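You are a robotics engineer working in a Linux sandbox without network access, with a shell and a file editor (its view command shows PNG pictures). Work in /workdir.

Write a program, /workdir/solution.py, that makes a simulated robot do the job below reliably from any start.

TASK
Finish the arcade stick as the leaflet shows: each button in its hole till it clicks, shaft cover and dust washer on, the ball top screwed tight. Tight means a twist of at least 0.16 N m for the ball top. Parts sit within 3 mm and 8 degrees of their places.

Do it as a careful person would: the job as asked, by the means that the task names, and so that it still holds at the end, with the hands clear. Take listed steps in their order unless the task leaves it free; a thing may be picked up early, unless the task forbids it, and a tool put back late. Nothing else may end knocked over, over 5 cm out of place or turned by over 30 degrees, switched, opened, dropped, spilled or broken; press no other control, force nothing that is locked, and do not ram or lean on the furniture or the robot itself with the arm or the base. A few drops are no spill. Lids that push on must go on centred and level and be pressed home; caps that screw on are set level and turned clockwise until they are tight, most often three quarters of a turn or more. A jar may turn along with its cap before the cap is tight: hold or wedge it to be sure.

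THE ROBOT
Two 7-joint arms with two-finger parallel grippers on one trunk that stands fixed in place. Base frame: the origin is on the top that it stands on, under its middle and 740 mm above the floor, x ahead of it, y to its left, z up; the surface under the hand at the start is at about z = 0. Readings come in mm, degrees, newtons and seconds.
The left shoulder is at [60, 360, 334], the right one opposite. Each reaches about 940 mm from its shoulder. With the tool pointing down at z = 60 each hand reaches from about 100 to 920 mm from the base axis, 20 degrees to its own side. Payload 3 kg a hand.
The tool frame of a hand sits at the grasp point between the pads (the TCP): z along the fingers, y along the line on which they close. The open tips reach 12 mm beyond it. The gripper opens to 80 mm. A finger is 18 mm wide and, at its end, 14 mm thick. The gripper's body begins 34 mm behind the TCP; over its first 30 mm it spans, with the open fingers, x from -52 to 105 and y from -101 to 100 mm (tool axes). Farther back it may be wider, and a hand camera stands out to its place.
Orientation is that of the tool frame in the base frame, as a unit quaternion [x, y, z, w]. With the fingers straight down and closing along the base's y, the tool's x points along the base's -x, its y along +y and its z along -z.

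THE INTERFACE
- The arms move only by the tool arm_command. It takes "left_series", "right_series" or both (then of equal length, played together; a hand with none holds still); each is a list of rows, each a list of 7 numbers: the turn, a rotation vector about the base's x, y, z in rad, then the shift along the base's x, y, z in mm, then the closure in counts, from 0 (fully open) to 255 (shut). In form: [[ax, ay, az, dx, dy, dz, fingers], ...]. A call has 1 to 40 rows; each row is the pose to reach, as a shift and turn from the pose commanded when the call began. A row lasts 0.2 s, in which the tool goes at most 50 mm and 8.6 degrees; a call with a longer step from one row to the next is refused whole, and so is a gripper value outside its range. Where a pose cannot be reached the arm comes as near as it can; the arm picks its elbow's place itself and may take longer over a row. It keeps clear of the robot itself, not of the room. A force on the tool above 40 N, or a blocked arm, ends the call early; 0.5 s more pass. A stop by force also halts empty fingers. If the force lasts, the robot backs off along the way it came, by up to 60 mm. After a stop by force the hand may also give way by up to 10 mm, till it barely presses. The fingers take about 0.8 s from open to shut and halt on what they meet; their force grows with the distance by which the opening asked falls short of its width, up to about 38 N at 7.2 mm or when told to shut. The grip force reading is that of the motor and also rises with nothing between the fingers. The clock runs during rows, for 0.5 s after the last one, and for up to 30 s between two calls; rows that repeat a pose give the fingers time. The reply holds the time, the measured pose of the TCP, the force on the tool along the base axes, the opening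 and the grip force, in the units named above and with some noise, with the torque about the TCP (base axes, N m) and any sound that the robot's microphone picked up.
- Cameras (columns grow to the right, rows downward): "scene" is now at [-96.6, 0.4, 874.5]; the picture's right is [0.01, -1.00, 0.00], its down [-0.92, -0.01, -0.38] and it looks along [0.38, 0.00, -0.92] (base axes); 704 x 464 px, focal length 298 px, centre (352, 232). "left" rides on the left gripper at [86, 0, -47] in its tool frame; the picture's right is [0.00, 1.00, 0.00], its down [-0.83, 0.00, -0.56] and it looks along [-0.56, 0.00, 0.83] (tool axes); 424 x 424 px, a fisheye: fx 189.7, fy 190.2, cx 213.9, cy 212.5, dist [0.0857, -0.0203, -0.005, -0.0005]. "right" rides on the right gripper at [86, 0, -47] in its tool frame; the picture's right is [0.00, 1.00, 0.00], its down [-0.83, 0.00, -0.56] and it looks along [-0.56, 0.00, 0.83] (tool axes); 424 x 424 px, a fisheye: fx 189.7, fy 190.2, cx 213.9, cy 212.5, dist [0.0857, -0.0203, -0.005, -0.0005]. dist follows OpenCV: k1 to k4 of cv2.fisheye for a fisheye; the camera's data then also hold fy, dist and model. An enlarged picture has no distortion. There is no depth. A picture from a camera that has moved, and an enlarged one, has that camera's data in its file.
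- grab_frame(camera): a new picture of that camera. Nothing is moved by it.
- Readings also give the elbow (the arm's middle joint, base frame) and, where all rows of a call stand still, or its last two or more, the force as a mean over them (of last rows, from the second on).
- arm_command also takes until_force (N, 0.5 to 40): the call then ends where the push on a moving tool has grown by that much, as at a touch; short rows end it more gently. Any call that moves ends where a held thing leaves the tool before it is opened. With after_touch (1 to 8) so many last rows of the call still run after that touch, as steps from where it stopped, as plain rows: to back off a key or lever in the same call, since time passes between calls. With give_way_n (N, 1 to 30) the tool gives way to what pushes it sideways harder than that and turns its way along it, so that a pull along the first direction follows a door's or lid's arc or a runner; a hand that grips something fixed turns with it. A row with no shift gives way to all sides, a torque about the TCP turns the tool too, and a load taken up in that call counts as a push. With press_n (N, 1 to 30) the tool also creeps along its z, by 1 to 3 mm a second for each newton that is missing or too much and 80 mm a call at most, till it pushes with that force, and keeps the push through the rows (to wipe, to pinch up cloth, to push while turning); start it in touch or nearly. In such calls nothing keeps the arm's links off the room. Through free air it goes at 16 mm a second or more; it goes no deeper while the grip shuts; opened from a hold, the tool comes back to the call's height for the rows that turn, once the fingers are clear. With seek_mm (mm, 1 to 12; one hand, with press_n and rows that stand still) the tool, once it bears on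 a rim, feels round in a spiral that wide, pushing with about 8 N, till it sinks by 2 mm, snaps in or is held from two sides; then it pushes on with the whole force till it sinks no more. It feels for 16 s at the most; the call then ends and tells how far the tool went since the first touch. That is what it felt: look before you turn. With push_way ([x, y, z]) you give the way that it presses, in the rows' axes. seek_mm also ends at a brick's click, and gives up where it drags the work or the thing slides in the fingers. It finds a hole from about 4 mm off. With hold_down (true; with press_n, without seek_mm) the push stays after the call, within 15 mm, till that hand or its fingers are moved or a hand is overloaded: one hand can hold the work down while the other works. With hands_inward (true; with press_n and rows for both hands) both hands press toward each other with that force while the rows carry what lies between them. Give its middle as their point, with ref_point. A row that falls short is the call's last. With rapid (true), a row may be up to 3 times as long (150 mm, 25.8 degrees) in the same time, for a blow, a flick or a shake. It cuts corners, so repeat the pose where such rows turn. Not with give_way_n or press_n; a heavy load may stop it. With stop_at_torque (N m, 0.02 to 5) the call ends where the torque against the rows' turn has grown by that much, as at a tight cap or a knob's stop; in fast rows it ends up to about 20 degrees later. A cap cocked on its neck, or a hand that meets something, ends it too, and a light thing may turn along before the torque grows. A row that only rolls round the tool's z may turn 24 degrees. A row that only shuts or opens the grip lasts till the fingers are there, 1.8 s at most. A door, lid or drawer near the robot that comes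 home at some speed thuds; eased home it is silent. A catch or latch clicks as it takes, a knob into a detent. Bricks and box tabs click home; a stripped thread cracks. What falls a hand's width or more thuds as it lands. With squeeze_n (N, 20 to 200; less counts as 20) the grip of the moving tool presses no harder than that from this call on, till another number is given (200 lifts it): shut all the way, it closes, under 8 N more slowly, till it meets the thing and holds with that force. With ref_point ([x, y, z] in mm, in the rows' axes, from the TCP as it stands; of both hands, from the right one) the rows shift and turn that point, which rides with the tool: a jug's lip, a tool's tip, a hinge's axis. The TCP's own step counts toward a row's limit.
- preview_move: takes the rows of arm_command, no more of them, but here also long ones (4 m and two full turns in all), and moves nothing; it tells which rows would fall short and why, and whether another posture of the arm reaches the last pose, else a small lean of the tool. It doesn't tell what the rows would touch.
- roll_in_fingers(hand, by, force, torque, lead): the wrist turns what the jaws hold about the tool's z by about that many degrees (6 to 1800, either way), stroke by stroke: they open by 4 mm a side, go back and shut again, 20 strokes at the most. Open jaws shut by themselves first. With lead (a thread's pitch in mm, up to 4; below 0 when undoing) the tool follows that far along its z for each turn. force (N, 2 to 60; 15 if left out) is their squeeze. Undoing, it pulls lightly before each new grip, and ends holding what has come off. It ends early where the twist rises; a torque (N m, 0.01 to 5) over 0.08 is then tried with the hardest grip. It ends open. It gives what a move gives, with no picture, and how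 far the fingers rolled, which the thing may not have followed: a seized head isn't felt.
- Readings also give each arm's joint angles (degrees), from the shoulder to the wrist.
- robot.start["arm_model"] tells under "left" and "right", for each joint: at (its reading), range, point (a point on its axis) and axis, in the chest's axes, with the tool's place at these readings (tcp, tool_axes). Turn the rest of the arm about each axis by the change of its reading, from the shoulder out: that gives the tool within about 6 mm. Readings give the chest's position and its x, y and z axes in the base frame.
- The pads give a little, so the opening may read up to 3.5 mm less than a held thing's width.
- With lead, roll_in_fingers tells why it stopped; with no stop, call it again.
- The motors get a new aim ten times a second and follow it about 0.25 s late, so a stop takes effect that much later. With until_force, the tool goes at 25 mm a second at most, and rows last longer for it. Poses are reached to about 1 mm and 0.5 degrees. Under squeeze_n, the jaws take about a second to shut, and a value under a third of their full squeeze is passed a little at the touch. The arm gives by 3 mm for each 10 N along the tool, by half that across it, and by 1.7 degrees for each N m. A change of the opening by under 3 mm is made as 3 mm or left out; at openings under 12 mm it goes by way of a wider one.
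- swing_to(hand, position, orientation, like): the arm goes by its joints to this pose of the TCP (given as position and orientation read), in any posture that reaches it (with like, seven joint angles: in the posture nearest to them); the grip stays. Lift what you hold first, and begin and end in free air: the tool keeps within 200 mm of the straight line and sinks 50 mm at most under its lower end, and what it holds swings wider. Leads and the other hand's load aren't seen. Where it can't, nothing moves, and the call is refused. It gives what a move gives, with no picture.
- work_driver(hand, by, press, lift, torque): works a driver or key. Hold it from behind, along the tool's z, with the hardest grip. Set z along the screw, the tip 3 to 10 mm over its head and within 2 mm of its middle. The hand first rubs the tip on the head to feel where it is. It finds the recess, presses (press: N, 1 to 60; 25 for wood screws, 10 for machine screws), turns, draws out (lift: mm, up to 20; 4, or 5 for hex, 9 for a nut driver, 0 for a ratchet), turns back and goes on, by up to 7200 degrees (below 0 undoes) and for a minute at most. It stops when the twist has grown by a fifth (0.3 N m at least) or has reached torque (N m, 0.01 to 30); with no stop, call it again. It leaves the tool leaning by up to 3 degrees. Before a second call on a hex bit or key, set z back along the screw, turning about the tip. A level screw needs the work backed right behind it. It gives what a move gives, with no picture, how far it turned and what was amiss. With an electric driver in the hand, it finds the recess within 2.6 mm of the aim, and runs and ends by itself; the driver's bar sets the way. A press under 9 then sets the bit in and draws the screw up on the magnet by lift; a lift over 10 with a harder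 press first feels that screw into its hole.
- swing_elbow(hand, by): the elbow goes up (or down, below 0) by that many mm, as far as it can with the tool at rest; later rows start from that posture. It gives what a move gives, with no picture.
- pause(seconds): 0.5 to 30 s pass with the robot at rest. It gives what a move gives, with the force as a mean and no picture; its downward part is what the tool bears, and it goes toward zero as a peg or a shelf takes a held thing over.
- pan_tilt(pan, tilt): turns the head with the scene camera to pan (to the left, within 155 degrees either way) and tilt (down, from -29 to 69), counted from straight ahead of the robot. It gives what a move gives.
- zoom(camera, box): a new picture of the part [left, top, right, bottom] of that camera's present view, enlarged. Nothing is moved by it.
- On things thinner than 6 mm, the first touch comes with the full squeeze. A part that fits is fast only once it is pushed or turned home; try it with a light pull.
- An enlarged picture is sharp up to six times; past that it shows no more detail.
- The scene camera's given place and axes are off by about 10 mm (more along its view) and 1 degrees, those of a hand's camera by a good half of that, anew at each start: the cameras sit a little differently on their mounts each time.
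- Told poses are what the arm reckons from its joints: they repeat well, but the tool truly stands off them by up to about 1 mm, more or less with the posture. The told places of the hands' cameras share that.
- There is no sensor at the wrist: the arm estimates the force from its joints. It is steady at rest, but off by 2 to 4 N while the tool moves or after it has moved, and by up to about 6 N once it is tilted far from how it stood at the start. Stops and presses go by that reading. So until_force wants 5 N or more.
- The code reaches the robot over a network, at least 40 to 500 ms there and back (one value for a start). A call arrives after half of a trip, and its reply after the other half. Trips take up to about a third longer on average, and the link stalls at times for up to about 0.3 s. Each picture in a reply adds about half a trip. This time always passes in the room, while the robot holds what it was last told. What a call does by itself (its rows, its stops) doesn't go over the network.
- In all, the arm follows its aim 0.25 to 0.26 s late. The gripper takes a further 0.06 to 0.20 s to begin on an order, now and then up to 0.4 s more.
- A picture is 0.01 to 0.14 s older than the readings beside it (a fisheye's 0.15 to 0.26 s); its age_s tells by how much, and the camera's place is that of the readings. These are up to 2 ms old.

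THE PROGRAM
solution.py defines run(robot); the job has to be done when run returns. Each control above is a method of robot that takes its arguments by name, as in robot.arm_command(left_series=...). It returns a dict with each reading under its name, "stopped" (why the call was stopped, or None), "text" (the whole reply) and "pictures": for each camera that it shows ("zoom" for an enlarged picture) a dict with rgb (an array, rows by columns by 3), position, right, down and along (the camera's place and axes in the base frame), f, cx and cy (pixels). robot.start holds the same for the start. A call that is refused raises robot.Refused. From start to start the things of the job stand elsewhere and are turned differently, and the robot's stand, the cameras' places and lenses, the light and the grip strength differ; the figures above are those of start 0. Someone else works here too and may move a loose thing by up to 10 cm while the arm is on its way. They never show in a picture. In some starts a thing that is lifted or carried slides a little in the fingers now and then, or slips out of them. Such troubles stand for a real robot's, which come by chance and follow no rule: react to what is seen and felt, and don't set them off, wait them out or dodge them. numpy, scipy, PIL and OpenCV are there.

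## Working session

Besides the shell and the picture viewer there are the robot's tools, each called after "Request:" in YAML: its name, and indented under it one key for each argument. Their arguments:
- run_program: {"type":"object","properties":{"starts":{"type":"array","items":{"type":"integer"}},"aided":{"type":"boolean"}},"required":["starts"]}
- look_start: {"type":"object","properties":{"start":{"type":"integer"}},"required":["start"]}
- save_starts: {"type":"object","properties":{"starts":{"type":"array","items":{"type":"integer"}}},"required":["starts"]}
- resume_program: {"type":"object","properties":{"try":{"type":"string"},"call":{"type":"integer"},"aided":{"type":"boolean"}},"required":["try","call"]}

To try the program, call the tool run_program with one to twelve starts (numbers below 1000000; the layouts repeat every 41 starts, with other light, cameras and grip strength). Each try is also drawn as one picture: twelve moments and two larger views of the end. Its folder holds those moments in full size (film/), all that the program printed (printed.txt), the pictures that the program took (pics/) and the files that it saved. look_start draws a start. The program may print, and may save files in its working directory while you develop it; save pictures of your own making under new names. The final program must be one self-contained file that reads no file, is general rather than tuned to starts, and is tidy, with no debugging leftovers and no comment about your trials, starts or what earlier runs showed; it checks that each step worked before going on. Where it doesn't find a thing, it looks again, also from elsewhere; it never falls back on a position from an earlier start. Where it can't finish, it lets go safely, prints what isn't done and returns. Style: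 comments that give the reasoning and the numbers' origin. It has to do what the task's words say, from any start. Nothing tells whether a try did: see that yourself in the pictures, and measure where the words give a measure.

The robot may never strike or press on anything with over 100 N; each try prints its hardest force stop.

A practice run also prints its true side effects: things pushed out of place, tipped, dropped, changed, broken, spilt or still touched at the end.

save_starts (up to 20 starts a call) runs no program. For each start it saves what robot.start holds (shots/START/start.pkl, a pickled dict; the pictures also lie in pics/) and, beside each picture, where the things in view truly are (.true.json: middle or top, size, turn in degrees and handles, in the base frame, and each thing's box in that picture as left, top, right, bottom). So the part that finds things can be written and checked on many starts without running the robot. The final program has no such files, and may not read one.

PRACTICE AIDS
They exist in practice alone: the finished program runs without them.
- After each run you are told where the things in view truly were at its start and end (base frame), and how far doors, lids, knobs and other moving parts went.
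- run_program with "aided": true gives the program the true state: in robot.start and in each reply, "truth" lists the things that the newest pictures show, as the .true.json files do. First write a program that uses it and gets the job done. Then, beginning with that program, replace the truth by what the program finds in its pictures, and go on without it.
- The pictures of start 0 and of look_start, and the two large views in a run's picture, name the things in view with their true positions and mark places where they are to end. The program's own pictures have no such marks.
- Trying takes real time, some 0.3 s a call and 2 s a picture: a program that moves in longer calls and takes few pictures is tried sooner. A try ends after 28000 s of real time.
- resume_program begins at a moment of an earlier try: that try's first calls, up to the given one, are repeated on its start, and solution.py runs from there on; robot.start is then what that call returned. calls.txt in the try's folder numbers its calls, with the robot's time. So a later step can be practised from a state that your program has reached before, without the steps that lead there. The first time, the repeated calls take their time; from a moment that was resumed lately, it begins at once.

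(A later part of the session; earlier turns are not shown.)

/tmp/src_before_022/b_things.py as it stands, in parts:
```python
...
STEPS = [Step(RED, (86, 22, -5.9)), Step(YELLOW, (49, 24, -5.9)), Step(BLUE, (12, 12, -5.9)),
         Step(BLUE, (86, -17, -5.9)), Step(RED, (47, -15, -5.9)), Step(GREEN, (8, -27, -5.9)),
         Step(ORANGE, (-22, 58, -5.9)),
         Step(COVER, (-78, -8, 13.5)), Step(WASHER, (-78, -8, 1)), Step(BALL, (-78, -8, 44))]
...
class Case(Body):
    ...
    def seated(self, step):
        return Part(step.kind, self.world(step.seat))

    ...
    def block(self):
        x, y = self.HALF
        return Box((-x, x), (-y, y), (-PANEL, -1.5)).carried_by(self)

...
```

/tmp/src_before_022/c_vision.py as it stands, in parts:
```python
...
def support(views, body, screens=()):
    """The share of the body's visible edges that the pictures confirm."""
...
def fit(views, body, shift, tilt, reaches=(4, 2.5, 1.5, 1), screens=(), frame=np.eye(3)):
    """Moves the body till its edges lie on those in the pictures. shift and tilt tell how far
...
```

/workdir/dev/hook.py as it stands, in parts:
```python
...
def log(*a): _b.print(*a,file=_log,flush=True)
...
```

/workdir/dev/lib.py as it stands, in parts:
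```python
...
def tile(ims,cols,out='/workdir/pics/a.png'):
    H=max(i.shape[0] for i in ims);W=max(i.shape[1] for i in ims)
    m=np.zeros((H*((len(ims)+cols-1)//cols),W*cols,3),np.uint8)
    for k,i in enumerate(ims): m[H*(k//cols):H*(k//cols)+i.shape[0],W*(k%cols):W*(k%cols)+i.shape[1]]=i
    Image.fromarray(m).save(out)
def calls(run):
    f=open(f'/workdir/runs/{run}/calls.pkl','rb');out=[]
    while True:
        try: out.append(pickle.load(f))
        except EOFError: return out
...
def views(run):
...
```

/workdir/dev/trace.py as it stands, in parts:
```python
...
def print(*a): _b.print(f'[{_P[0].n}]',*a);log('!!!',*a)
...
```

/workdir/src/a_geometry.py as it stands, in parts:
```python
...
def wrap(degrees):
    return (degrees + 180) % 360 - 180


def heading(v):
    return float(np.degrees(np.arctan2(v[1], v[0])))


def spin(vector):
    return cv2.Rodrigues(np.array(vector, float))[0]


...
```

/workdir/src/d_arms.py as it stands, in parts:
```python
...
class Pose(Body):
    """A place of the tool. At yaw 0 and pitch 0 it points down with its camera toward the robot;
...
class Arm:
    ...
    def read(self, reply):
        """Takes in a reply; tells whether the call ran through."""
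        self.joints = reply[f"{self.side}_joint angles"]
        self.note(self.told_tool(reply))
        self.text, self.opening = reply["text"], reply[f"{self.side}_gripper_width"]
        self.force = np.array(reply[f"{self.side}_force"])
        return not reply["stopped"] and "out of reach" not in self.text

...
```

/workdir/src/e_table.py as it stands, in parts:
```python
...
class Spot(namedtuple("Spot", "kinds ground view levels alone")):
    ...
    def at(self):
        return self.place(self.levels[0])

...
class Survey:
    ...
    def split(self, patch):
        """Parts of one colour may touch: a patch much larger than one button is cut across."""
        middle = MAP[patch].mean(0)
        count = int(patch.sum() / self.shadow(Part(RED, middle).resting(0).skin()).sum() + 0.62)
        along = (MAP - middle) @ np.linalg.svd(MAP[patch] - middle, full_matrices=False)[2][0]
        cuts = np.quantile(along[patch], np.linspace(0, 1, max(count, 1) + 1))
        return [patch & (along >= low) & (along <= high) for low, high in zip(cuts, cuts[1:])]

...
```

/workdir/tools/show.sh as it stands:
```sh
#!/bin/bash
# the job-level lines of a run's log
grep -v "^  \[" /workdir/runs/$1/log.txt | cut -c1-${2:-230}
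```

View /workdir/runs/022_start0/film.png

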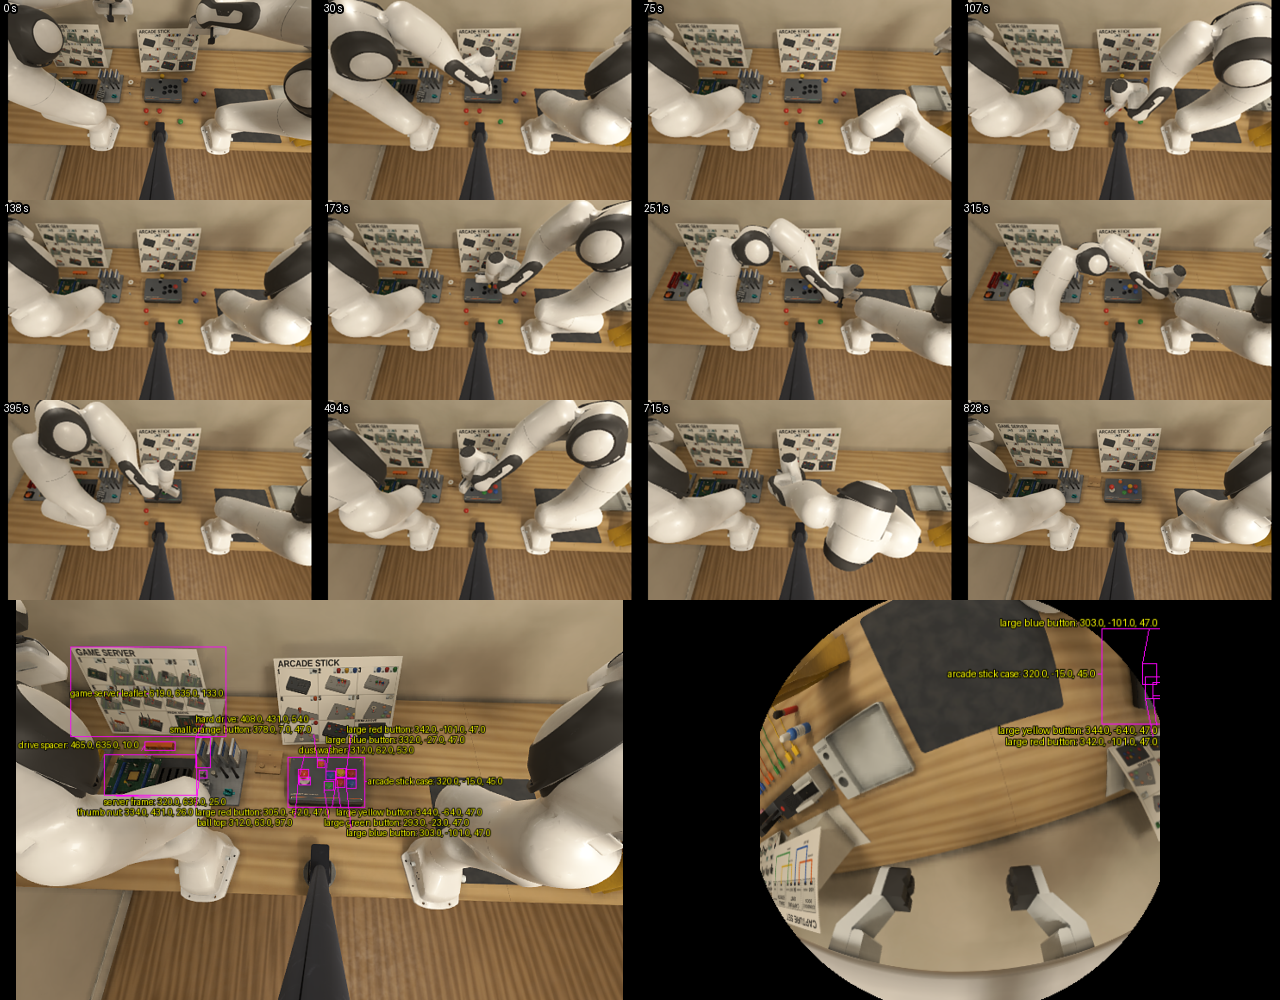

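```bash
cd /workdir; awk '/=== STEP 5/{p=1} p' runs/022_start17/log.txt | head -75 | cut -c1-250; grep "passed its limit" runs/022_*/log.txt | cut -c1-130
```

```text
=== STEP 5 green button
  [214] preview l every row is in reach
  [215] 361.2s arm l 35  at [329.5, 660.0, 399.9] f [1.6, 2.6, -0.6] tz 0.06 w 0.0 
  [216] zoom {'camera': 'scene'}
SURVEY bal(150,-210) bal(414,25) gre(415,-155) dus(335,224) sha(357,269) dus(423,471) sha(430,350) sha(433,393) board [334.51 223.82  -0.  ]
LOCATE [ 414.58 -154.57   14.5 ] 1.17 alone 1.0 (0, 10.0)
  [217] preview r every row is in reach
CHOOSE right [ 414.37 -154.57   30.22] yaw 0 pitch -6.0 cost 7.9 best 5.2 crowd 0.0 way [400, 400, 135, 135, 90]
  [218] 368.8s arm r 25  at [410.6, -153.9, 134.5] f [1.1, -1.0, 0.8] tz 0.13 w 43.3 
  [219] 371.4s arm r 5 {'until_force': 12} at [410.8, -155.1, 90.6] f [0.3, -1.0, 0.0] tz 0.16 w 43.3 
  [220] zoom {'camera': 'right'}
EXAMINE green button spot off [ -2.42 -64.57   0.5 ] true tilt 0 | found green button [ 424.55 -155.59   14.64] tilt 180.0 off [  7.55 -65.59   0.64] true tilt 0 [('gre', 0, 0.02)]
!!! Setback: no green button is at [ 415. -155.]
  [221] 372.7s arm l 1  at [329.7, 660.0, 399.9] f [1.7, 2.7, -0.6] tz 0.06 w 0.0 
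  [222] 373.5s arm r 1  at [410.8, -155.1, 90.7] f [0.4, -1.0, 0.1] tz 0.16 w 43.3 
=== STEP 5 green button
  [223] preview r every row is in reach
  [224] 379.2s arm r 24  at [329.9, -660.0, 400.2] f [0.8, 1.0, -1.5] tz 0.15 w 43.3 
  [225] zoom {'camera': 'scene'}
SURVEY bal(150,-210) bal(414,25) gre(418,-91) dus(335,224) sha(357,270) dus(423,471) sha(430,350) sha(432,393) board [334.52 223.78  -0.  ]
LOCATE [418.17 -91.19  14.5 ] 1.15 alone 1.0 (0, 10.0)
  [226] preview r every row is in reach
CHOOSE right [417.96 -91.19  30.22] yaw 0 pitch -6.0 cost 8.3 best 5.6 crowd 0.0 way [400, 400, 135, 135, 90]
  [227] 387.0s arm r 26  at [414.1, -90.9, 134.7] f [0.4, -0.7, -0.8] tz 0.06 w 43.3 
  [228] 389.6s arm r 5 {'until_force': 12} at [414.2, -91.3, 89.8] f [0.4, -0.7, -0.3] tz 0.1 w 43.3 
  [229] zoom {'camera': 'right'}
EXAMINE green button spot off [ 1.17 -1.19  0.5 ] true tilt 0 | found green button [417.05 -90.56  14.43] tilt 0.4 off [ 0.05 -0.56  0.43] true tilt 0 [('gre', 0, 0.67)]
  [230] preview r every row is in reach
CHOOSE right [416.79 -90.59  30.15] yaw 0 pitch -6.0 cost 4.7 best 2.5 crowd 0.0 way [135, 135, 89]
  [231] 393.3s arm r 8  at [417.2, -90.7, 55.3] f [0.6, 1.5, 0.3] tz 0.08 w 43.3 
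  [232] 395.9s arm r 10 {'until_force': 8} at [417.1, -90.7, 30.4] f [0.3, -0.5, 0.1] tz 0.2 w 43.3 
  [233] 397.7s arm r 1 {'squeeze_n': 200} at [417.1, -90.7, 30.4] f [0.3, -0.6, 0.4] tz 0.22 w 31.9 
  [234] 399.9s arm r 8  at [412.8, -90.5, 89.7] f [0.6, -0.2, -2.2] tz 0.01 w 31.9 
  [235] preview r every row is in reach
CHOOSE right [243.38 -23.47  75.98] yaw 0 pitch -5.6 cost 4.3 best 4.3 crowd 0.0 way [135, 135, 104]
  [236] 402.8s arm r 10  at [243.6, -23.6, 134.9] f [0.1, 0.0, -0.4] tz 0.21 w 31.9 
  [237] 404.8s arm r 4 {'until_force': 12} at [243.8, -23.7, 105.1] f [-0.4, -0.9, 0.8] tz 0.16 w 31.9 
  [238] zoom {'camera': 'right'}
HELD [ 1.5  -0.03 17.58] axis [-0.08  0.   -1.  ] support 0.77 off [ 0.06 -0.68 -0.54] true tilt 0
  [239] zoom {'camera': 'right'}
CASE [269.38 -15.12  52.5 ] -90.01 moved [-0.88  0.41  0.  ] support 0.78
  [240] 406.9s arm r 5  at [242.4, -23.3, 88.9] f [1.4, 0.3, 1.1] tz 0.17 w 31.9 
  [241] 409.4s arm r 11 {'until_force': 8} at [243.0, -22.6, 81.4] f [0.2, -0.8, 1.6] tz -0.03 w 31.9 stopped in row 9 (right hand): the force on the tool changed by as much as was asked; the commanded pose now lies on the row's line, as far along as
  [242] 410.6s arm r 5 {'until_force': 8} at [243.0, -22.6, 81.4] f [0.1, -0.9, 1.6] tz -0.03 w 31.9 stopped in row 3 (right hand): the force on the tool changed by as much as was asked; the commanded pose now lies on the row's line, as far along as 
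  [243] 411.7s arm r 1  at [243.0, -22.6, 81.4] f [-0.3, -0.5, 0.9] tz -0.03 w 41.8 
  [244] 413.3s arm r 5  at [242.9, -23.0, 105.9] f [0.3, -0.1, -1.1] tz 0.02 w 41.8 
  [245] 415.3s arm r 1 {'squeeze_n': 20} at [243.0, -23.0, 105.8] f [0.3, 0.0, -1.2] tz 0.02 w 0.0 
  [246] 417.2s arm r 7 {'until_force': 8} at [242.5, -22.4, 89.0] f [-1.4, -1.4, 1.9] tz 0.15 w 0.0 stopped in row 6 (right hand): the force on the tool changed by as much as was asked; the commanded pose now lies on the row's line, as far along as t
  [247] 419.6s arm r 23 {'until_force': 35} at [242.8, -22.1, 88.9] f [-0.2, -2.5, 3.9] tz 0.18 w 0.0 stopped in row 9 (right hand): the force on the tool changed by as much as was asked; the commanded pose now lies on the row's line, as far along as
  [248] 421.9s arm r 26 {'until_force': 35} at [242.4, -21.4, 88.9] f [-0.4, -0.1, 2.3] tz 0.2 w 0.0 stopped in row 8 (right hand): the force on the tool passed its limit at 40 N (the readings are from after the stop); the commanded pose is now the m
  [249] 423.3s arm r 4  at [243.0, -23.6, 104.5] f [-0.5, 0.0, -2.7] tz -0.06 w 0.0 
  [250] zoom {'camera': 'right'}
CASE [269.71 -14.97  52.5 ] -89.93 moved [0.34 0.15 0.  ] support 0.75
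  [251] zoom {'camera': 'right'}
SEATED green button inf off [ -3.28   0.99 -13.4 ] true tilt 21
!!! Setback: the green button is not in its seat
  [252] 424.6s arm l 1  at [329.7, 659.9, 399.9] f [2.4, 3.5, -0.9] tz -0.01 w 0.0 
  [253] 425.5s arm r 1  at [243.0, -23.6, 104.5] f [-0.5, -0.1, -2.8] tz -0.07 w 0.0 
=== STEP 5 green button
  [254] preview r every row is in reach
  [255] 433.4s arm r 35  at [329.5, -659.7, 400.4] f [0.3, 0.1, -1.1] tz 0.13 w 0.0 
  [256] zoom {'camera': 'scene'}
SURVEY bal(150,-210) bal(414,25) gre(238,-23) dus(335,224) sha(357,269) dus(423,471) sha(430,351) sha(433,393) board [334.51 223.78  -0.  ]
  [257] preview l every row is in reach
CHOOSE left [242.72 -23.01 106.6 ] yaw -109 pitch 0.0 cost 8.6 best 8.6 crowd 0.0 way [399, 399, 135, 135, 106]
  [258] 441.5s arm l 33  at [242.7, -22.8, 135.1] f [0.9, 1.2, -0.8] tz 0.08 w 49.9 
  [259] 443.5s arm l 4 {'until_force': 12} at [243.2, -22.8, 107.0] f [0.8, 2.2, -0.1] tz 0.07 w 49.9 
  [260] zoom {'camera': 'left'}
CASE [269.82 -15.8   52.5 ] -89.99 moved [ 0.11 -0.82  0.  ] support 0.68
  [261] zoom {'camera': 'left'}
SEATED green button inf off [ -3.18   0.2  -13.4 ] true tilt 21
  [262] preview l every row is in reach
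CHOOSE left [242.72 -23.01 106.6 ] yaw -179 pitch 0.0 cost 1.4 best 1.4 crowd 0.0 way [135, 135, 106]
  [263] 447.8s arm l 15  at [242.8, -23.5, 134.2] f [1.4, 2.2, 0.0] tz 0.0 w 49.9 
  [264] 449.8s arm l 4 {'until_force': 12} at [242.5, -23.6, 107.1] f [-0.2, 3.7, -0.5] tz 0.16 w 49.9 
runs/022_start0/log.txt:  [60] 130.0s arm r 17 {'until_force': 35} at [341.8, -101.4, 73.4] f [-2.7, -0.6, 0.4] tz 0.06 w 0.0 hear
runs/022_start0/log.txt:  [115] 229.1s arm r 17 {'until_force': 35} at [331.4, -27.7, 73.4] f [-2.8, -0.2, 0.4] tz 0.03 w 0.0 hear
runs/022_start0/log.txt:  [170] 338.3s arm l 17 {'until_force': 35} at [304.2, -61.3, 73.1] f [1.8, 1.3, 1.5] tz -0.12 w 0.0 heard
runs/022_start0/log.txt:  [198] 394.6s arm l 17 {'until_force': 35} at [292.7, -22.2, 73.1] f [0.9, -0.2, 1.7] tz -0.19 w 0.0 hear
runs/022_start14/log.txt:  [217] 431.1s arm l 17 {'until_force': 35} at [292.8, 26.8, 73.6] f [-1.0, -0.8, -1.2] tz -0.02 w 0.0 he
runs/022_start14/log.txt:  [234] 462.4s arm l 11 {'until_force': 35} at [293.5, 26.0, 73.6] f [0.5, -1.3, -0.3] tz -0.12 w 0.0 sto
runs/022_start17/log.txt:  [85] 176.4s arm r 17 {'until_force': 35} at [294.7, -64.9, 73.2] f [-0.5, -2.8, 2.7] tz 0.06 w 0.0 hear
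runs/022_start17/log.txt:  [183] 295.6s arm r 17 {'until_force': 35} at [251.6, -101.1, 73.3] f [0.7, -1.2, 3.9] tz 0.06 w 0.2 hea
runs/022_start17/log.txt:  [248] 421.9s arm r 26 {'until_force': 35} at [242.4, -21.4, 88.9] f [-0.4, -0.1, 2.3] tz 0.2 w 0.0 stop
runs/022_start6/log.txt:  [95] 191.3s arm r 3 {'press_n': 8, 'seek_mm': 3, 'push_way': [0, 0, -1]} at [293.2, -13.9, 64.8] f [-2.4
runs/022_start6/log.txt:  [100] 201.8s arm r 17 {'until_force': 35} at [294.0, -14.1, 73.3] f [-2.6, -2.1, 1.7] tz -0.06 w 5.5 hea
runs/022_start6/log.txt:  [125] 249.1s arm l 1  at [282.3, 26.0, 71.6] f [-1.1, -0.7, 1.0] tz 0.14 w 41.5 stopped in row 1 (left h
runs/022_start6/log.txt:  [129] 258.6s arm l 17 {'until_force': 35} at [281.7, 22.5, 73.2] f [1.1, 0.0, -0.7] tz 0.14 w 0.0 heard:
runs/022_start6/log.txt:  [189] 368.2s arm l 17 {'until_force': 35} at [255.6, -11.9, 73.1] f [1.4, -0.5, 1.0] tz 0.25 w 0.0 heard
runs/022_start6/log.txt:  [218] 429.7s arm r 17 {'until_force': 35} at [242.9, 26.3, 73.2] f [-0.6, 0.0, 0.1] tz 0.05 w 0.0 heard:
runs/022_start6/log.txt:  [267] 543.6s arm l 17 {'until_force': 35} at [327.9, 57.2, 73.1] f [-0.1, 0.0, 0.1] tz 0.17 w 0.0 heard:
```

```bash
cd /workdir; f() { awk -v a=$2 -v b=$3 '/^  \[[0-9]+\]/{n=substr($1,2)+0} n>=a&&n<=b' runs/$1/log.txt | grep -v "preview\|zoom" | sed 's/the force on the tool changed by as much.*/FORCE/' | cut -c1-${4:-210}; }; declare -f f > tools/f.sh; f 022_start6 88 101; echo; f 022_start6 118 126; echo; f 022_start14 186 200; echo ...;  f 022_start14 208 238
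```

```text
  [88] 180.5s arm r 12  at [293.6, -13.3, 135.0] f [-1.8, 0.2, -0.8] tz 0.0 w 31.6 
  [89] 182.5s arm r 4 {'until_force': 12} at [294.1, -13.3, 105.0] f [-0.8, -1.6, 0.1] tz 0.1 w 31.6 
HELD [ 0.25  0.39 14.91] axis [ 0.01  0.   -1.  ] support 0.88 off [-0.18 -0.6   0.09] true tilt 0
CASE [269.5   34.31  52.5 ] -89.59 moved [-0.32 -1.16 -0.  ] support 0.88
  [92] 184.8s arm r 5  at [294.2, -14.0, 86.0] f [-1.1, 0.1, 0.1] tz 0.11 w 31.6 
  [93] 187.1s arm r 11 {'until_force': 8} at [294.1, -13.7, 80.1] f [-1.2, -0.8, 0.3] tz 0.12 w 31.6 stopped in row 8 (right hand): FORCE
  [94] 188.2s arm r 6 {'until_force': 8} at [293.7, -13.7, 79.7] f [-1.6, -1.1, 0.1] tz 0.1 w 31.6 stopped in row 2 (right hand): FORCE
  [95] 191.3s arm r 3 {'press_n': 8, 'seek_mm': 3, 'push_way': [0, 0, -1]} at [293.2, -13.9, 64.8] f [-2.4, -0.1, 0.2] tz 0.13 w 31.6 the right tool went since the first touch: [-0.7, -0.2, -14.8] | stopped in 
  [96] 192.8s arm r 1  at [293.1, -13.8, 64.6] f [-2.3, -0.1, 0.2] tz 0.14 w 41.5 
  [97] 194.4s arm r 5  at [293.2, -14.7, 89.8] f [-1.6, 0.2, -1.9] tz -0.03 w 41.5 
  [98] 197.1s arm r 1 {'squeeze_n': 20} at [293.8, -14.2, 89.5] f [-1.4, -0.7, -1.1] tz 0.03 w 0.0 
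  [99] 198.4s arm r 3 {'until_force': 8} at [293.0, -14.6, 82.4] f [-1.2, -0.2, 0.7] tz 0.11 w 0.0 
  [100] 201.8s arm r 17 {'until_force': 35} at [294.0, -14.1, 73.3] f [-2.6, -2.1, 1.7] tz -0.06 w 5.5 heard: snap | stopped in row 14 (right hand): the force on the tool passed its limit at 40 N (the readings 
  [101] 203.7s arm r 6  at [294.1, -14.9, 105.1] f [-1.5, -0.4, -2.0] tz -0.02 w 0.0 

  [118] 238.5s arm l 4 {'until_force': 12} at [280.9, 22.1, 105.5] f [1.7, -2.0, 1.9] tz 0.32 w 31.6 
HELD [ 1.75 -0.26 15.94] axis [-0.1  -0.01 -1.  ] support 0.86 off [-0.21 -0.22  0.46] true tilt 0
CASE [269.39  34.51  52.5 ] -89.66 moved [ 0.38  0.25 -0.  ] support 0.87
  [121] 240.8s arm l 5  at [282.4, 22.8, 86.4] f [-0.4, -1.7, 0.8] tz 0.2 w 31.6 
  [122] 243.0s arm l 10 {'until_force': 8} at [282.4, 23.4, 80.1] f [2.9, -0.2, 2.1] tz 0.13 w 31.6 stopped in row 8 (left hand): FORCE
  [123] 244.2s arm l 5 {'until_force': 8} at [282.2, 23.4, 80.3] f [1.2, 0.3, 0.4] tz 0.13 w 31.6 stopped in row 3 (left hand): FORCE
  [124] 248.1s arm l 3 {'press_n': 8, 'seek_mm': 3, 'push_way': [0, 0, -1]} at [282.1, 23.7, 71.0] f [1.7, -2.4, 2.1] tz 0.19 w 31.6 the left tool went since the first touch: [0.1, 0.8, -9.3] | stopped in row 3
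  [125] 249.1s arm l 1  at [282.3, 26.0, 71.6] f [-1.1, -0.7, 1.0] tz 0.14 w 41.5 stopped in row 1 (left hand): the force on the tool passed its limit at 40 N (the readings are from after the stop); the command
  [126] 250.8s arm l 5  at [282.2, 26.5, 96.2] f [-0.4, -0.7, -1.7] tz -0.05 w 41.5 

  [186] 371.2s arm l 10 {'until_force': 8} at [305.1, -201.8, 29.8] f [0.5, -1.4, -1.2] tz 0.08 w 42.2 
  [187] 372.7s arm l 1 {'squeeze_n': 200} at [305.0, -201.7, 29.7] f [0.5, -1.4, -1.3] tz 0.08 w 31.5 
  [188] 374.9s arm l 8  at [305.3, -201.8, 89.9] f [1.1, 0.0, -1.3] tz -0.02 w 31.5 
CHOOSE left [293.55  27.44  75.82] yaw -15 pitch -0.7 cost 3.3 best 3.3 crowd 0.0 way [135, 135, 104]
  [190] 376.7s arm l 12  at [302.4, -157.2, 135.1] f [0.4, -0.7, -0.7] tz -0.05 w 0.0 heard: thud | stopped in row 6 (left hand): the held thing left the tool; the commanded pose is now the measured one
!!! Setback: the part slipped from the fingers
  [191] 377.5s arm l 1  at [302.8, -157.2, 134.9] f [0.2, -0.7, -0.5] tz -0.06 w 0.0 
  [192] 378.3s arm r 1  at [330.9, -660.1, 400.2] f [-2.3, -0.4, -0.2] tz -0.03 w 0.0 
=== STEP 5 green button
  [194] 385.2s arm l 30  at [329.5, 660.4, 400.2] f [1.3, -0.7, -0.9] tz 0.19 w 0.0 
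  [195] 390.2s swi l 0 {'hand': 'left', 'position': [330.0, 660.0, 400.0], 'like': [-48.0, -28.0, 0.0, 136.0, 0.0, 72.0, -28.0], 'orientation': [-0.17364817766693036, 0.9848077530122081, 0.0, 0.0]} at [330.0, 6
SURVEY bal(381,186) bal(460,298) bal(458,640) bal(461,679) gre(298,-175) gre(387,659) sha(196,61) dus(343,271) sha(485,402) board [342.67 271.17  -0.  ]
LOCATE [ 297.5  -174.94   14.5 ] 0.96 alone 1.0 (0, 10.0)
CHOOSE left [ 297.5  -174.94   30.2 ] yaw -45 pitch 0.0 cost 8.6 best 8.0 crowd 0.0 way [400, 400, 135, 135, 90]
  [198] 399.6s arm l 34  at [297.3, -175.7, 134.8] f [1.2, -0.9, -0.9] tz -0.04 w 42.9 
  [199] 402.2s arm l 5 {'until_force': 12} at [297.7, -174.3, 90.6] f [2.1, -0.5, -0.6] tz 0.07 w 42.9 
EXAMINE green button spot off [1.5  0.06 0.5 ] true tilt 0 | found green button [ 295.6  -174.98   14.24] tilt 0.5 off [-0.4   0.02  0.24] true tilt 0 [('gre', 0, 0.71)]
...
  [208] 416.6s arm l 4 {'until_force': 12} at [292.7, 27.0, 105.0] f [-0.3, -1.3, -0.8] tz 0.13 w 31.5 
HELD [-0.38 -0.31 15.51] axis [ 0.02  0.   -1.  ] support 0.86 off [-0.07 -0.57 -0.51] true tilt 1
CASE [319.76  34.67  52.5 ] -90.17 moved [-0.66 -0.62 -0.  ] support 0.75
  [211] 418.6s arm l 5  at [292.4, 27.4, 85.9] f [-0.7, -2.1, 0.2] tz 0.03 w 31.5 
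  [212] 421.2s arm l 10 {'until_force': 8} at [293.4, 27.0, 75.7] f [-0.8, -1.7, 0.8] tz 0.17 w 31.5 
  [213] 422.2s arm l 1  at [293.4, 27.0, 75.7] f [-0.7, -1.5, 0.9] tz 0.17 w 41.4 
  [214] 423.8s arm l 5  at [293.5, 27.2, 100.3] f [-0.5, -0.8, -0.3] tz -0.11 w 41.4 
  [215] 426.0s arm l 1 {'squeeze_n': 20} at [293.5, 27.1, 100.2] f [-0.5, -0.8, -0.4] tz -0.11 w 0.0 
  [216] 427.8s arm l 6 {'until_force': 8} at [292.7, 27.4, 83.1] f [-1.6, -0.3, -0.3] tz 0.0 w 0.0 
  [217] 431.1s arm l 17 {'until_force': 35} at [292.8, 26.8, 73.6] f [-1.0, -0.8, -1.2] tz -0.02 w 0.0 heard: snap | stopped in row 14 (left hand): the force on the tool passed its limit at 40 N (the readings a
  [218] 432.9s arm l 6  at [292.5, 26.3, 104.7] f [-0.3, -1.5, -1.4] tz -0.07 w 0.0 
CASE [319.9   34.85  52.5 ] -90.09 moved [0.14 0.18 0.  ] support 0.71
SEATED green button inf off [-0.12 -0.11 -0.4 ] true tilt 0
!!! Setback: the green button is not in its seat
  [221] 434.1s arm l 1  at [292.6, 26.2, 104.7] f [-0.3, -1.6, -1.3] tz -0.07 w 0.0 
  [222] 434.9s arm r 1  at [330.8, -660.2, 400.2] f [-0.5, -0.9, 2.6] tz 0.02 w 0.0 
=== STEP 5 green button
  [224] 442.2s arm l 32  at [330.4, 660.3, 400.2] f [0.4, -0.7, -0.6] tz -0.09 w 0.0 
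SURVEY bal(381,186) bal(460,298) bal(459,635) gre(285,27) sha(196,61) dus(343,271) sha(484,402) board [342.67 271.16  -0.  ]
CHOOSE left [292.88  26.89 106.6 ] yaw -100 pitch 0.0 cost 8.0 best 8.0 crowd 0.0 way [400, 400, 135, 135, 106]
  [227] 449.7s arm l 30  at [292.9, 26.5, 135.0] f [1.1, 0.5, 0.0] tz -0.04 w 49.8 
  [228] 451.6s arm l 4 {'until_force': 12} at [292.6, 27.4, 106.4] f [-0.2, -1.3, 0.5] tz 0.18 w 49.8 
CASE [320.03  34.62  52.5 ] -90.1 moved [ 0.14 -0.23  0.  ] support 0.74
SEATED green button -1.15 off [ 0.02 -0.33 -0.4 ] true tilt 0
  [231] 454.4s arm l 1 {'squeeze_n': 20} at [292.7, 27.6, 106.4] f [-0.2, -1.6, 0.4] tz 0.18 w 0.0 
  [232] 456.6s arm l 8 {'until_force': 8} at [293.3, 26.8, 82.3] f [1.1, -1.3, 0.6] tz 0.01 w 0.0 
  [233] 460.6s arm l 17 {'until_force': 35} at [293.4, 26.4, 73.4] f [-0.4, 5.5, 21.8] tz 0.09 w 0.0 
  [234] 462.4s arm l 11 {'until_force': 35} at [293.5, 26.0, 73.6] f [0.5, -1.3, -0.3] tz -0.12 w 0.0 stopped in row 7 (left hand): the force on the tool passed its limit at 44 N (the readings are from after th
  [235] 464.2s arm l 6  at [293.1, 26.9, 104.7] f [1.2, -0.3, -0.4] tz -0.15 w 0.0 
CASE [319.94  34.79  52.5 ] -90.04 moved [-0.09  0.17 -0.  ] support 0.76
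SEATED green button -1.1 off [-0.06 -0.19 -0.4 ] true tilt 0
=== STEP 6 orange button
```

```bash
cd /workdir; . tools/f.sh; f 022_start0 280 324 330; tools/show.sh 022_start14 200 | awk '/=== STEP 9/{p=1} p' | grep -v "^SURVEY\|^CASE"
```

```text
  [281] 559.8s arm r 28  at [330.7, -659.5, 400.1] f [-0.4, -0.7, 0.9] tz -0.03 w 46.2 
SURVEY bal(170,98) board [386.17 227.49  -0.  ]
LOCATE [170.24  97.81  15.5 ] 1.13 alone 1.0 (0, 10.0)
CHOOSE right [170.24  97.81  18.5 ] yaw 15 pitch 0.0 cost 7.6 best 7.6 crowd 0.0 way [400, 400, 135, 135, 78]
  [284] 568.9s arm r 35  at [169.3, 97.9, 135.0] f [-1.9, -0.3, -1.5] tz -0.07 w 46.2 
  [285] 571.9s arm r 6 {'until_force': 12} at [170.5, 97.8, 78.5] f [-0.6, -0.3, 2.0] tz 0.08 w 46.2 
SOCKET None off [ 0.49  0.03 -0.73] true tilt 0
EXAMINE ball top spot off [ 0.24 -0.19 -0.5 ] true tilt 0 | found ball top [170.49  98.03  15.27] tilt 0.0 off [ 0.49  0.03 -0.73] true tilt 0 [('bal', 0, 0.8)]
CHOOSE right [170.49  98.03  18.27] yaw 15 pitch 0.0 cost 2.4 best 2.4 crowd 0.0 way [135, 135, 78]
  [288] 575.3s arm r 8  at [171.0, 97.5, 43.6] f [0.2, 3.1, 0.8] tz 0.03 w 46.2 
  [289] 577.9s arm r 10 {'until_force': 8} at [169.9, 98.3, 17.9] f [-1.1, 1.4, 0.1] tz 0.07 w 46.2 
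  [290] 579.5s arm r 1 {'squeeze_n': 200} at [169.9, 98.3, 17.9] f [-1.2, 1.4, 0.2] tz 0.06 w 32.5 
  [291] 581.7s arm r 8  at [169.9, 98.3, 78.3] f [-1.9, 0.9, -0.1] tz 0.0 w 32.5 
  [293] 586.2s arm r 18  at [360.5, -89.9, 219.7] f [0.8, -0.6, -1.6] tz -0.04 w 32.5 
  [294] 587.9s swi r 0 {'hand': 'right', 'by': 300} at [360.3, -89.8, 219.6] f [-1.5, 0.3, 1.2] tz -0.11 w 32.5 right hand out of reach, approached as far as the arm can: row 1
  [295] 590.6s arm r 11  at [359.9, -90.1, 219.7] f [-3.3, 0.9, -0.7] tz -0.31 w 32.5 
  [297] 597.2s arm l 29  at [360.1, 90.3, 219.9] f [0.2, -0.2, 1.2] tz 0.03 w 0.0 
  [298] 598.4s swi l 0 {'hand': 'left', 'by': 300} at [360.2, 90.0, 219.8] f [0.8, 0.1, 1.9] tz 0.18 w 0.0 left hand out of reach, approached as far as the arm can: row 1
  [299] 601.2s arm l 11  at [359.7, 90.0, 220.2] f [0.2, 1.3, 3.7] tz 0.12 w 0.0 
  [300] 602.4s arm r 3  at [359.9, -90.0, 220.5] f [-1.5, 2.2, 1.5] tz -0.09 w 32.5 
SOCKET (array([-0.  , -0.87,  0.49]), 60.8) off [-0.18  0.68  0.01] true tilt 60
INSPECTED [ 0.02 -0.   -1.  ] 0.9
  [303] 611.1s arm l 38  at [330.1, 660.1, 399.5] f [1.6, 0.6, 1.3] tz 0.04 w 0.0 
CHOOSE right [312.19  62.29  98.76] yaw 90 pitch 0.0 cost 5.4 best 5.4 crowd 0.0 way [220, 220, 135, 135, 129]
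  [305] 616.7s arm r 24  at [312.1, 62.2, 134.0] f [-0.7, 0.8, 1.0] tz -0.04 w 32.5 
  [306] 617.9s arm r 3 {'until_force': 12} at [312.1, 62.1, 129.9] f [-1.8, 2.3, 0.8] tz -0.04 w 32.5 
HELD [-0.31  0.18  2.49] axis [ 0.02 -0.   -1.  ] support 0.89 off [-0.08 -0.58 -0.58] true tilt 0
CASE [320.27 -14.98  52.5 ] -89.82 moved [-0.21 -0.05 -0.  ] support 0.75
  [309] 619.9s arm r 5  at [312.1, 61.9, 111.6] f [-1.3, -0.2, 1.3] tz 0.06 w 32.5 
  [310] 622.0s arm r 12 {'until_force': 8} at [312.4, 62.6, 104.0] f [-2.6, -0.6, -1.4] tz 0.01 w 32.5 stopped in row 8 (right hand): FORCE
  [311] 623.4s arm r 6 {'until_force': 8} at [312.4, 62.6, 104.0] f [-1.7, -0.8, 0.2] tz 0.02 w 32.5 stopped in row 4 (right hand): FORCE
  [312] 669.0s rol r 0 {'hand': 'right', 'by': 600, 'torque': 0.24, 'lead': 1} at [312.8, 63.6, 103.1] f [-3.2, 1.2, 0.8] tz 0.1 w 50.7 fingers rolled: 600.0 | strokes: 5
  [313] 670.2s arm r 3  at [311.7, 62.5, 102.4] f [-1.4, 2.1, 0.1] tz 0.12 w 45.9 
  [314] 715.4s rol r 0 {'hand': 'right', 'by': 600, 'torque': 0.24, 'lead': 1} at [312.0, 63.1, 100.5] f [-0.5, 0.8, 0.8] tz -0.01 w 50.7 fingers rolled: 600.0 | strokes: 5
  [315] 716.6s arm r 3  at [312.0, 63.5, 102.6] f [-1.9, 1.3, -1.4] tz -0.05 w 45.6 
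  [316] 770.5s rol r 0 {'hand': 'right', 'by': 600, 'torque': 0.24, 'lead': 1} at [311.9, 63.6, 100.7] f [-1.4, 0.0, -1.0] tz 0.09 w 50.7 fingers rolled: 600.0 | strokes: 5
  [317] 771.7s arm r 3  at [312.9, 62.5, 102.1] f [0.7, -0.2, -0.3] tz 0.03 w 45.6 
  [318] 813.3s rol r 0 {'hand': 'right', 'by': 600, 'torque': 0.24, 'lead': 1} at [311.6, 63.0, 101.9] f [-1.8, 2.0, -1.1] tz -0.1 w 49.8 fingers rolled: 339.0 | strokes: 5 | stopped: the twist at the wrist rose to the torque asked for
  [319] 815.1s arm r 6  at [311.6, 62.9, 147.1] f [-2.7, -1.7, -0.5] tz -0.07 w 49.8 
CASE [320.15 -14.78  52.5 ] -89.75 moved [-0.12  0.2  -0.  ] support 0.64
SEATED ball top -1.1 off [-0.19  0.19 -0.5 ] true tilt 0
  [323] 823.1s arm r 34  at [330.0, -659.7, 400.6] f [-3.8, 1.3, 0.4] tz 0.02 w 49.8 
  [324] 828.0s swi r 0 {'hand': 'right', 'position': [330.0, -660.0, 400.0], 'like': [-48.0, -28.0, 0.0, 136.0, 0.0, 72.0, -28.0], 'orientation': [0.17364817766693036, 0.9848077530122081, 0.0, 0.0]} at [329.8, -659.7, 400.1] f [-2.4, -0.7, -0.7] tz -0.06 w 49.8 
!!! The arcade stick is finished.
CPU 43.382602426
=== STEP 9 ball top
LOCATE [381.5  185.98  15.5 ] 0.88 alone 1.0 (0, 10.0)
CHOOSE left [381.5  191.38  22.33] yaw -90 pitch -15.0 cost 85.5 best 5.9 crowd 0.0 way [399, 399, 135, 135, 81]
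SOCKET (array([-0.  , -0.99, -0.11]), 96.3) off [ 0.29 -1.11 -0.14] true tilt 95
EXAMINE ball top spot off [ 1.5   1.98 -0.5 ] true tilt 95 | found ball top [380.29 182.89  15.86] tilt 0.0 off [ 0.29 -1.11 -0.14] true tilt 95 [('bal', 0, 0.76)]
CHOOSE left [380.31 187.52  18.31] yaw -90 pitch -9.0 cost 318.8 best 47.0 crowd 0.0 way [135, 135, 77]
SOCKET None off [ 0.67 -0.71 -0.5 ] true tilt 44
SOCKET (array([ 0.03, -0.7 ,  0.71]), 44.4) off [ 0.62 -0.92 -0.32] true tilt 44
INSPECTED [-0.97  0.02  0.25] 104.5
CHOOSE left [ 330.32 -260.49   18.58] yaw -90 pitch -30.0 cost 301.1 best 276.7 crowd 0.0 way [219, 219, 135, 135, 48]
=== STEP 9 ball top
LOCATE [ 332.99 -277.77   15.5 ] 1.11 alone 1.0 (0, 10.0)
CHOOSE left [ 333.01 -278.79   25.77] yaw -89 pitch 24.0 cost 186.5 best 62.2 crowd 0.0 way [399, 135, 82]
SOCKET (array([ 0.01, -0.84, -0.54]), 122.4) off [-0.42  0.15 -0.56] true tilt 121
EXAMINE ball top spot off [ 1.99  0.23 -0.5 ] true tilt 121 | found ball top [ 330.58 -277.85   15.44] tilt 0.0 off [-0.42  0.15 -0.56] true tilt 121 [('bal', 0, 0.82)]
CHOOSE left [ 330.58 -277.4    18.5 ] yaw -89 pitch 9.0 cost 305.8 best 219.9 crowd 0.0 way [135, 135, 78]
SOCKET None off [ 0.57 -0.02 -1.07] true tilt 51
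SOCKET (array([-0.02, -0.81,  0.59]), 53.6) off [-0.05  0.16 -0.51] true tilt 51
INSPECTED [-0.91 -0.03  0.4 ] 113.8
CHOOSE left [ 329.59 -263.15   19.4 ] yaw -90 pitch -30.0 cost 338.6 best 314.2 crowd 0.0 way [219, 219, 135, 135, 49]
=== STEP 9 ball top
LOCATE [ 331.22 -266.36   15.5 ] 1.1 alone 1.0 (0, 10.0)
CHOOSE left [ 331.23 -265.91   20.6 ] yaw -92 pitch 9.0 cost 216.9 best 70.3 crowd 0.0 way [399, 200, 80]
SOCKET (array([-0.02, -0.99, -0.12]), 96.8) off [-0.04 -0.57 -0.69] true tilt 95
EXAMINE ball top spot off [ 2.22 -0.36 -0.5 ] true tilt 95 | found ball top [ 328.96 -266.57   15.31] tilt 0.0 off [-0.04 -0.57 -0.69] true tilt 95 [('bal', 0, 0.86)]
CHOOSE left [ 328.95 -266.25   18.28] yaw -91 pitch 9.0 cost 240.7 best 98.8 crowd 0.0 way [135, 135, 77]
SOCKET None off [ 0.22 -1.09 -0.43] true tilt 24
SOCKET (array([ 0.04, -0.43,  0.9 ]), 25.8) off [ 0.16 -0.37 -0.48] true tilt 24
INSPECTED [-1.    0.04 -0.08] 85.7
CHOOSE left [ 330.63 -260.46   20.02] yaw -90 pitch -30.0 cost 226.0 best 201.6 crowd 0.0 way [219, 219, 135, 135, 50]
=== STEP 9 ball top
LOCATE [ 325.96 -261.     15.5 ] 1.13 alone 1.0 (0, 10.0)
CHOOSE left [ 325.94 -260.54   20.61] yaw -87 pitch 9.0 cost 67.8 best 55.6 crowd 0.0 way [399, 399, 135, 135, 80]
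SOCKET None off [-0.33 -0.35 -1.76] true tilt 56
EXAMINE ball top spot off [ 1.96  0.   -1.5 ] true tilt 56 | found ball top [ 323.67 -261.35   15.24] tilt 0.0 off [-0.33 -0.35 -1.76] true tilt 56 [('bal', 0, 0.84)]
CHOOSE left [ 323.65 -260.89   18.35] yaw -87 pitch 9.0 cost 60.1 best 56.0 crowd 0.0 way [135, 135, 77]
SOCKET (array([-0.08,  0.26,  0.96]), 15.5) off [ 0.66 -1.93 -0.89] true tilt 13
INSPECTED [-0.71 -0.08 -0.7 ] 45.3
CHOOSE left [ 328.77 -252.05   19.98] yaw -90 pitch -30.0 cost 66.3 best 43.5 crowd 0.0 way [220, 220, 135, 135, 49]
=== STEP 9 ball top
LOCATE [ 331.97 -247.29   15.5 ] 1.13 alone 1.0 (0, 10.0)
CHOOSE left [ 331.97 -247.29   18.5 ] yaw -45 pitch 0.0 cost 9.2 best 8.6 crowd 0.0 way [399, 399, 135, 135, 78]
EXAMINE ball top spot off [-85.03 -23.29  -0.5 ] true tilt 0 | found ball top [ 331.97 -247.29   15.5 ] tilt 0.0 off [-85.03 -23.29  -0.5 ] true tilt 0 [('bal', 0, 0.0)]
!!! Setback: no ball top is at [ 332. -247.]
=== STEP 9 ball top
LOCATE [ 419.72 -224.61   15.5 ] 1.12 alone 1.0 (0, 10.0)
CHOOSE right [ 419.72 -224.61   18.5 ] yaw -15 pitch 0.0 cost 4.8 best 4.8 crowd 0.0 way [399, 399, 200, 200, 78]
SOCKET None off [ 0.96 -0.58 -0.67] true tilt 0
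EXAMINE ball top spot off [ 2.72 -0.61 -0.5 ] true tilt 0 | found ball top [ 417.96 -224.58   15.33] tilt 0.0 off [ 0.96 -0.58 -0.67] true tilt 0 [('bal', 0, 0.87)]
CHOOSE right [ 417.96 -224.58   18.33] yaw -15 pitch 0.0 cost 2.4 best 2.4 crowd 0.0 way [135, 135, 78]
SOCKET (array([-0.01, -0.88,  0.48]), 61.2) off [ 0.09  0.66 -0.51] true tilt 60
INSPECTED [ 0.02  0.01 -1.  ] 1.3
CHOOSE right [312.53 112.73  99.35] yaw 90 pitch 0.0 cost 6.9 best 6.9 crowd 0.0 way [219, 219, 135, 135, 130]
HELD [-0.03  0.12  2.76] axis [ 0.02  0.01 -1.  ] support 0.88 off [-0.11  0.53 -1.36] true tilt 1
SEATED ball top -0.95 off [ 0.79  0.35 -0.5 ] true tilt 0
!!! The arcade stick is finished.
CPU 72.779573486
```

```bash
cd /workdir; python3 - <<'E'
import sys;sys.path.insert(0,'/workdir/dev')
from lib import *
ims=[np.array(Image.open(f'runs/{r}/v{n}.jpg').resize((424,424))) for r,n in (('022_start14',220),('022_start14',230),('022_start17',251),('022_start17',261),('022_start17',238),('022_start14',209))]
tile(ims,3)
import glob
for run in ('022_start0','022_start6','022_start14','022_start17'):
    V=views(run);L=open(f'runs/{run}/log.txt').read().split('\n');out=[]
    for i,l in enumerate(L):
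        if l.startswith('SEATED'):
            n=int(L[i-1].split(']')[0].split('[')[1]);d=V[n];st=STEPS[len(d['case'].done)];s=d['case'].seated(st);sc=[d['case'].block()]
            p=fit([d['view']],s,(0.4,0.4,8),1,(6,4,2,1,1),sc)
            out.append(f"{st.kind.name[:3]} {p.at[2]-s.at[2]:.1f}/{support([d['view']],p,sc):.2f}/{support([d['view']],s,sc):.2f}")
    print(run,*out,sep=' | ')
E
```

```text
022_start0 | red 0.3/0.70/0.63 | yel -0.2/0.78/0.76 | blu -0.3/0.75/0.75 | blu -0.4/0.76/0.76 | red -0.7/0.78/0.73 | gre -0.3/0.71/0.70 | ora -0.5/0.81/0.70 | sha -1.3/0.87/0.63 | dus -2.1/0.66/0.42 | bal -1.1/0.83/0.62
022_start6 | red -0.4/0.82/0.78 | yel -0.2/0.82/0.83 | blu -0.2/0.76/0.76 | blu -0.1/0.79/0.76 | red -0.6/0.80/0.67 | gre -0.2/0.76/0.76 | ora 0.2/0.73/0.73 | sha 1.0/0.80/0.73 | dus 0.4/0.61/0.46 | bal -0.8/0.89/0.75
022_start14 | red 0.2/0.82/0.78 | yel 0.4/0.82/0.80 | blu -0.3/0.78/0.78 | blu 0.0/0.80/0.77 | red -0.4/0.83/0.83 | gre 4.1/0.33/0.65 | gre -1.2/0.73/0.60 | gre -1.1/0.74/0.61 | ora -0.4/0.75/0.65 | sha 0.4/0.85/0.70 | dus -0.5/0.64/0.49 | bal -1.0/0.86/0.67
022_start17 | red -0.2/0.66/0.57 | yel -0.4/0.76/0.74 | blu -0.1/0.78/0.79 | blu -0.5/0.59/0.53 | red -0.4/0.82/0.81 | gre -6.7/0.14/0.16 | gre -3.9/0.17/0.19 | gre 4.0/0.22/0.14 | gre -4.1/0.39/0.20
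```

View /workdir/pics/a.png

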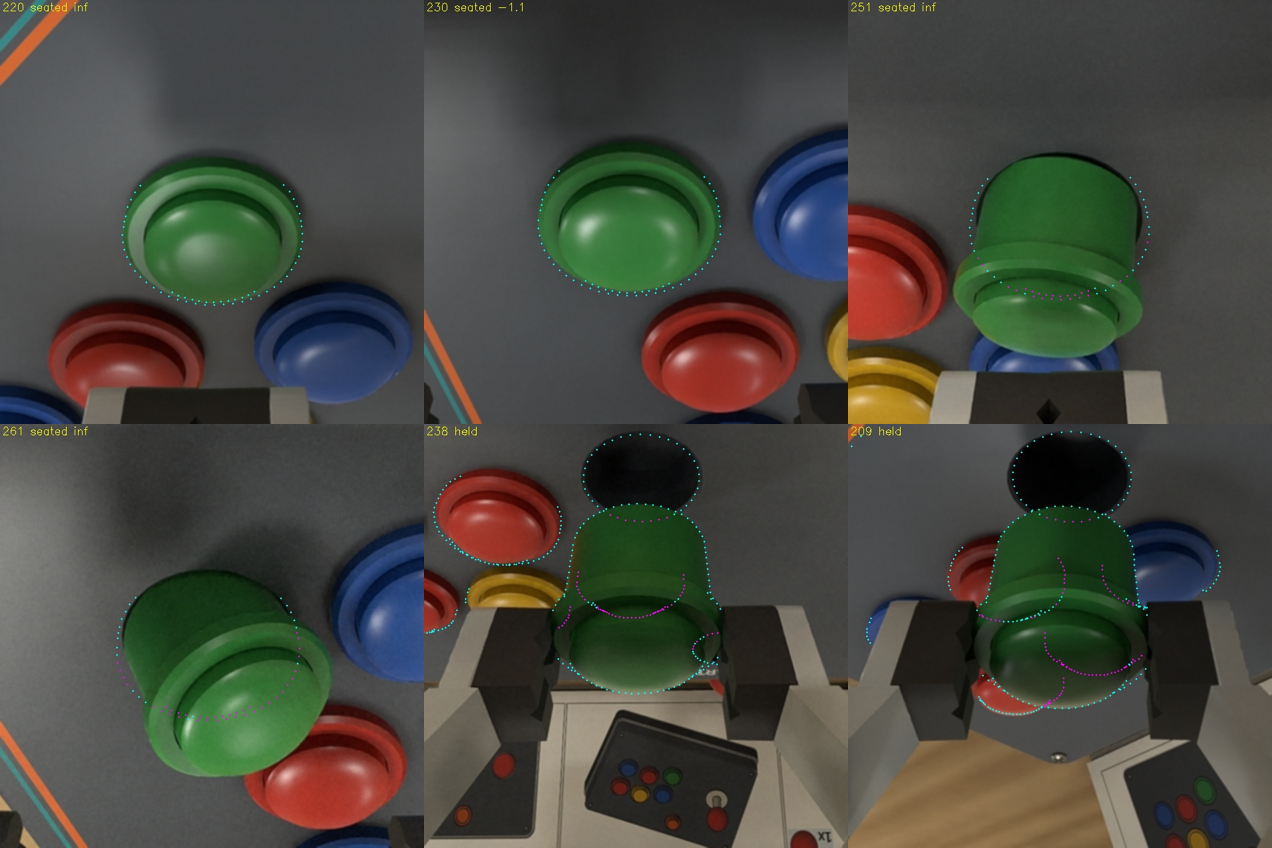

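```bash
cd /workdir; python3 - <<'E'
import sys;sys.path.insert(0,'/workdir/dev')
from lib import *
import re,collections
for run in ('022_start14','022_start6'):
  C=calls(run);cur={}
  cnt=collections.Counter()
  for n,(name,kw,r) in enumerate(C):
    for s in('left','right'):
        if s+'_position' in r: cur[s]=(np.array(r[s+'_position']),Rotation.from_quat(r[s+'_orientation']).as_matrix())
    if name=='preview_move' and 'every row' not in r['text']:
        s='left' if 'left_series' in kw else 'right';row=kw[s+'_series'][-1];p=cur[s][0]+row[3:6];R=spin(row[:3])@cur[s][1]
        yaw=wrap(heading(R[:,1])-90);al=Pose(p,yaw).axes.T@R[:,2];pitch=np.degrees(np.arctan2(al[0],al[2]))
        why=re.search(r'\(row \d+: ([^;(]*)',r['text']).group(1);oth='another posture' in r['text']
        cnt[(s[0],int(round(p[0],-1)),int(round(p[1],-1)),int(round(yaw,-1)),int(round(pitch)),why.strip()[:32],oth)]+=1
  print(run)
  for k,v in list(cnt.items())[:45]: print('  ',*k,'x',v)
E
```

```text
022_start14
   l 120 -170 -60 3 the arm would meet the other arm True x 3
022_start6
   l 250 -290 -70 0 the arm would meet the robot's b False x 2
   l 250 -290 -70 0 the arm would meet the other arm False x 4
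   r 220 240 50 0 the arm would meet the robot's b False x 1
   r 220 240 50 0 the arm would meet the other arm False x 2
   r 220 240 80 0 the arm would meet the other arm False x 2
   r 220 240 80 0 the arm would meet the robot's b False x 1
   l 180 -200 -20 0 the arm would meet the robot's b False x 1
   l 180 -200 -20 0 the arm would meet the other arm False x 2
   l 180 -200 -50 0 the arm would meet the robot's b False x 1
   l 180 -200 -50 0 the arm would meet the other arm False x 2
```

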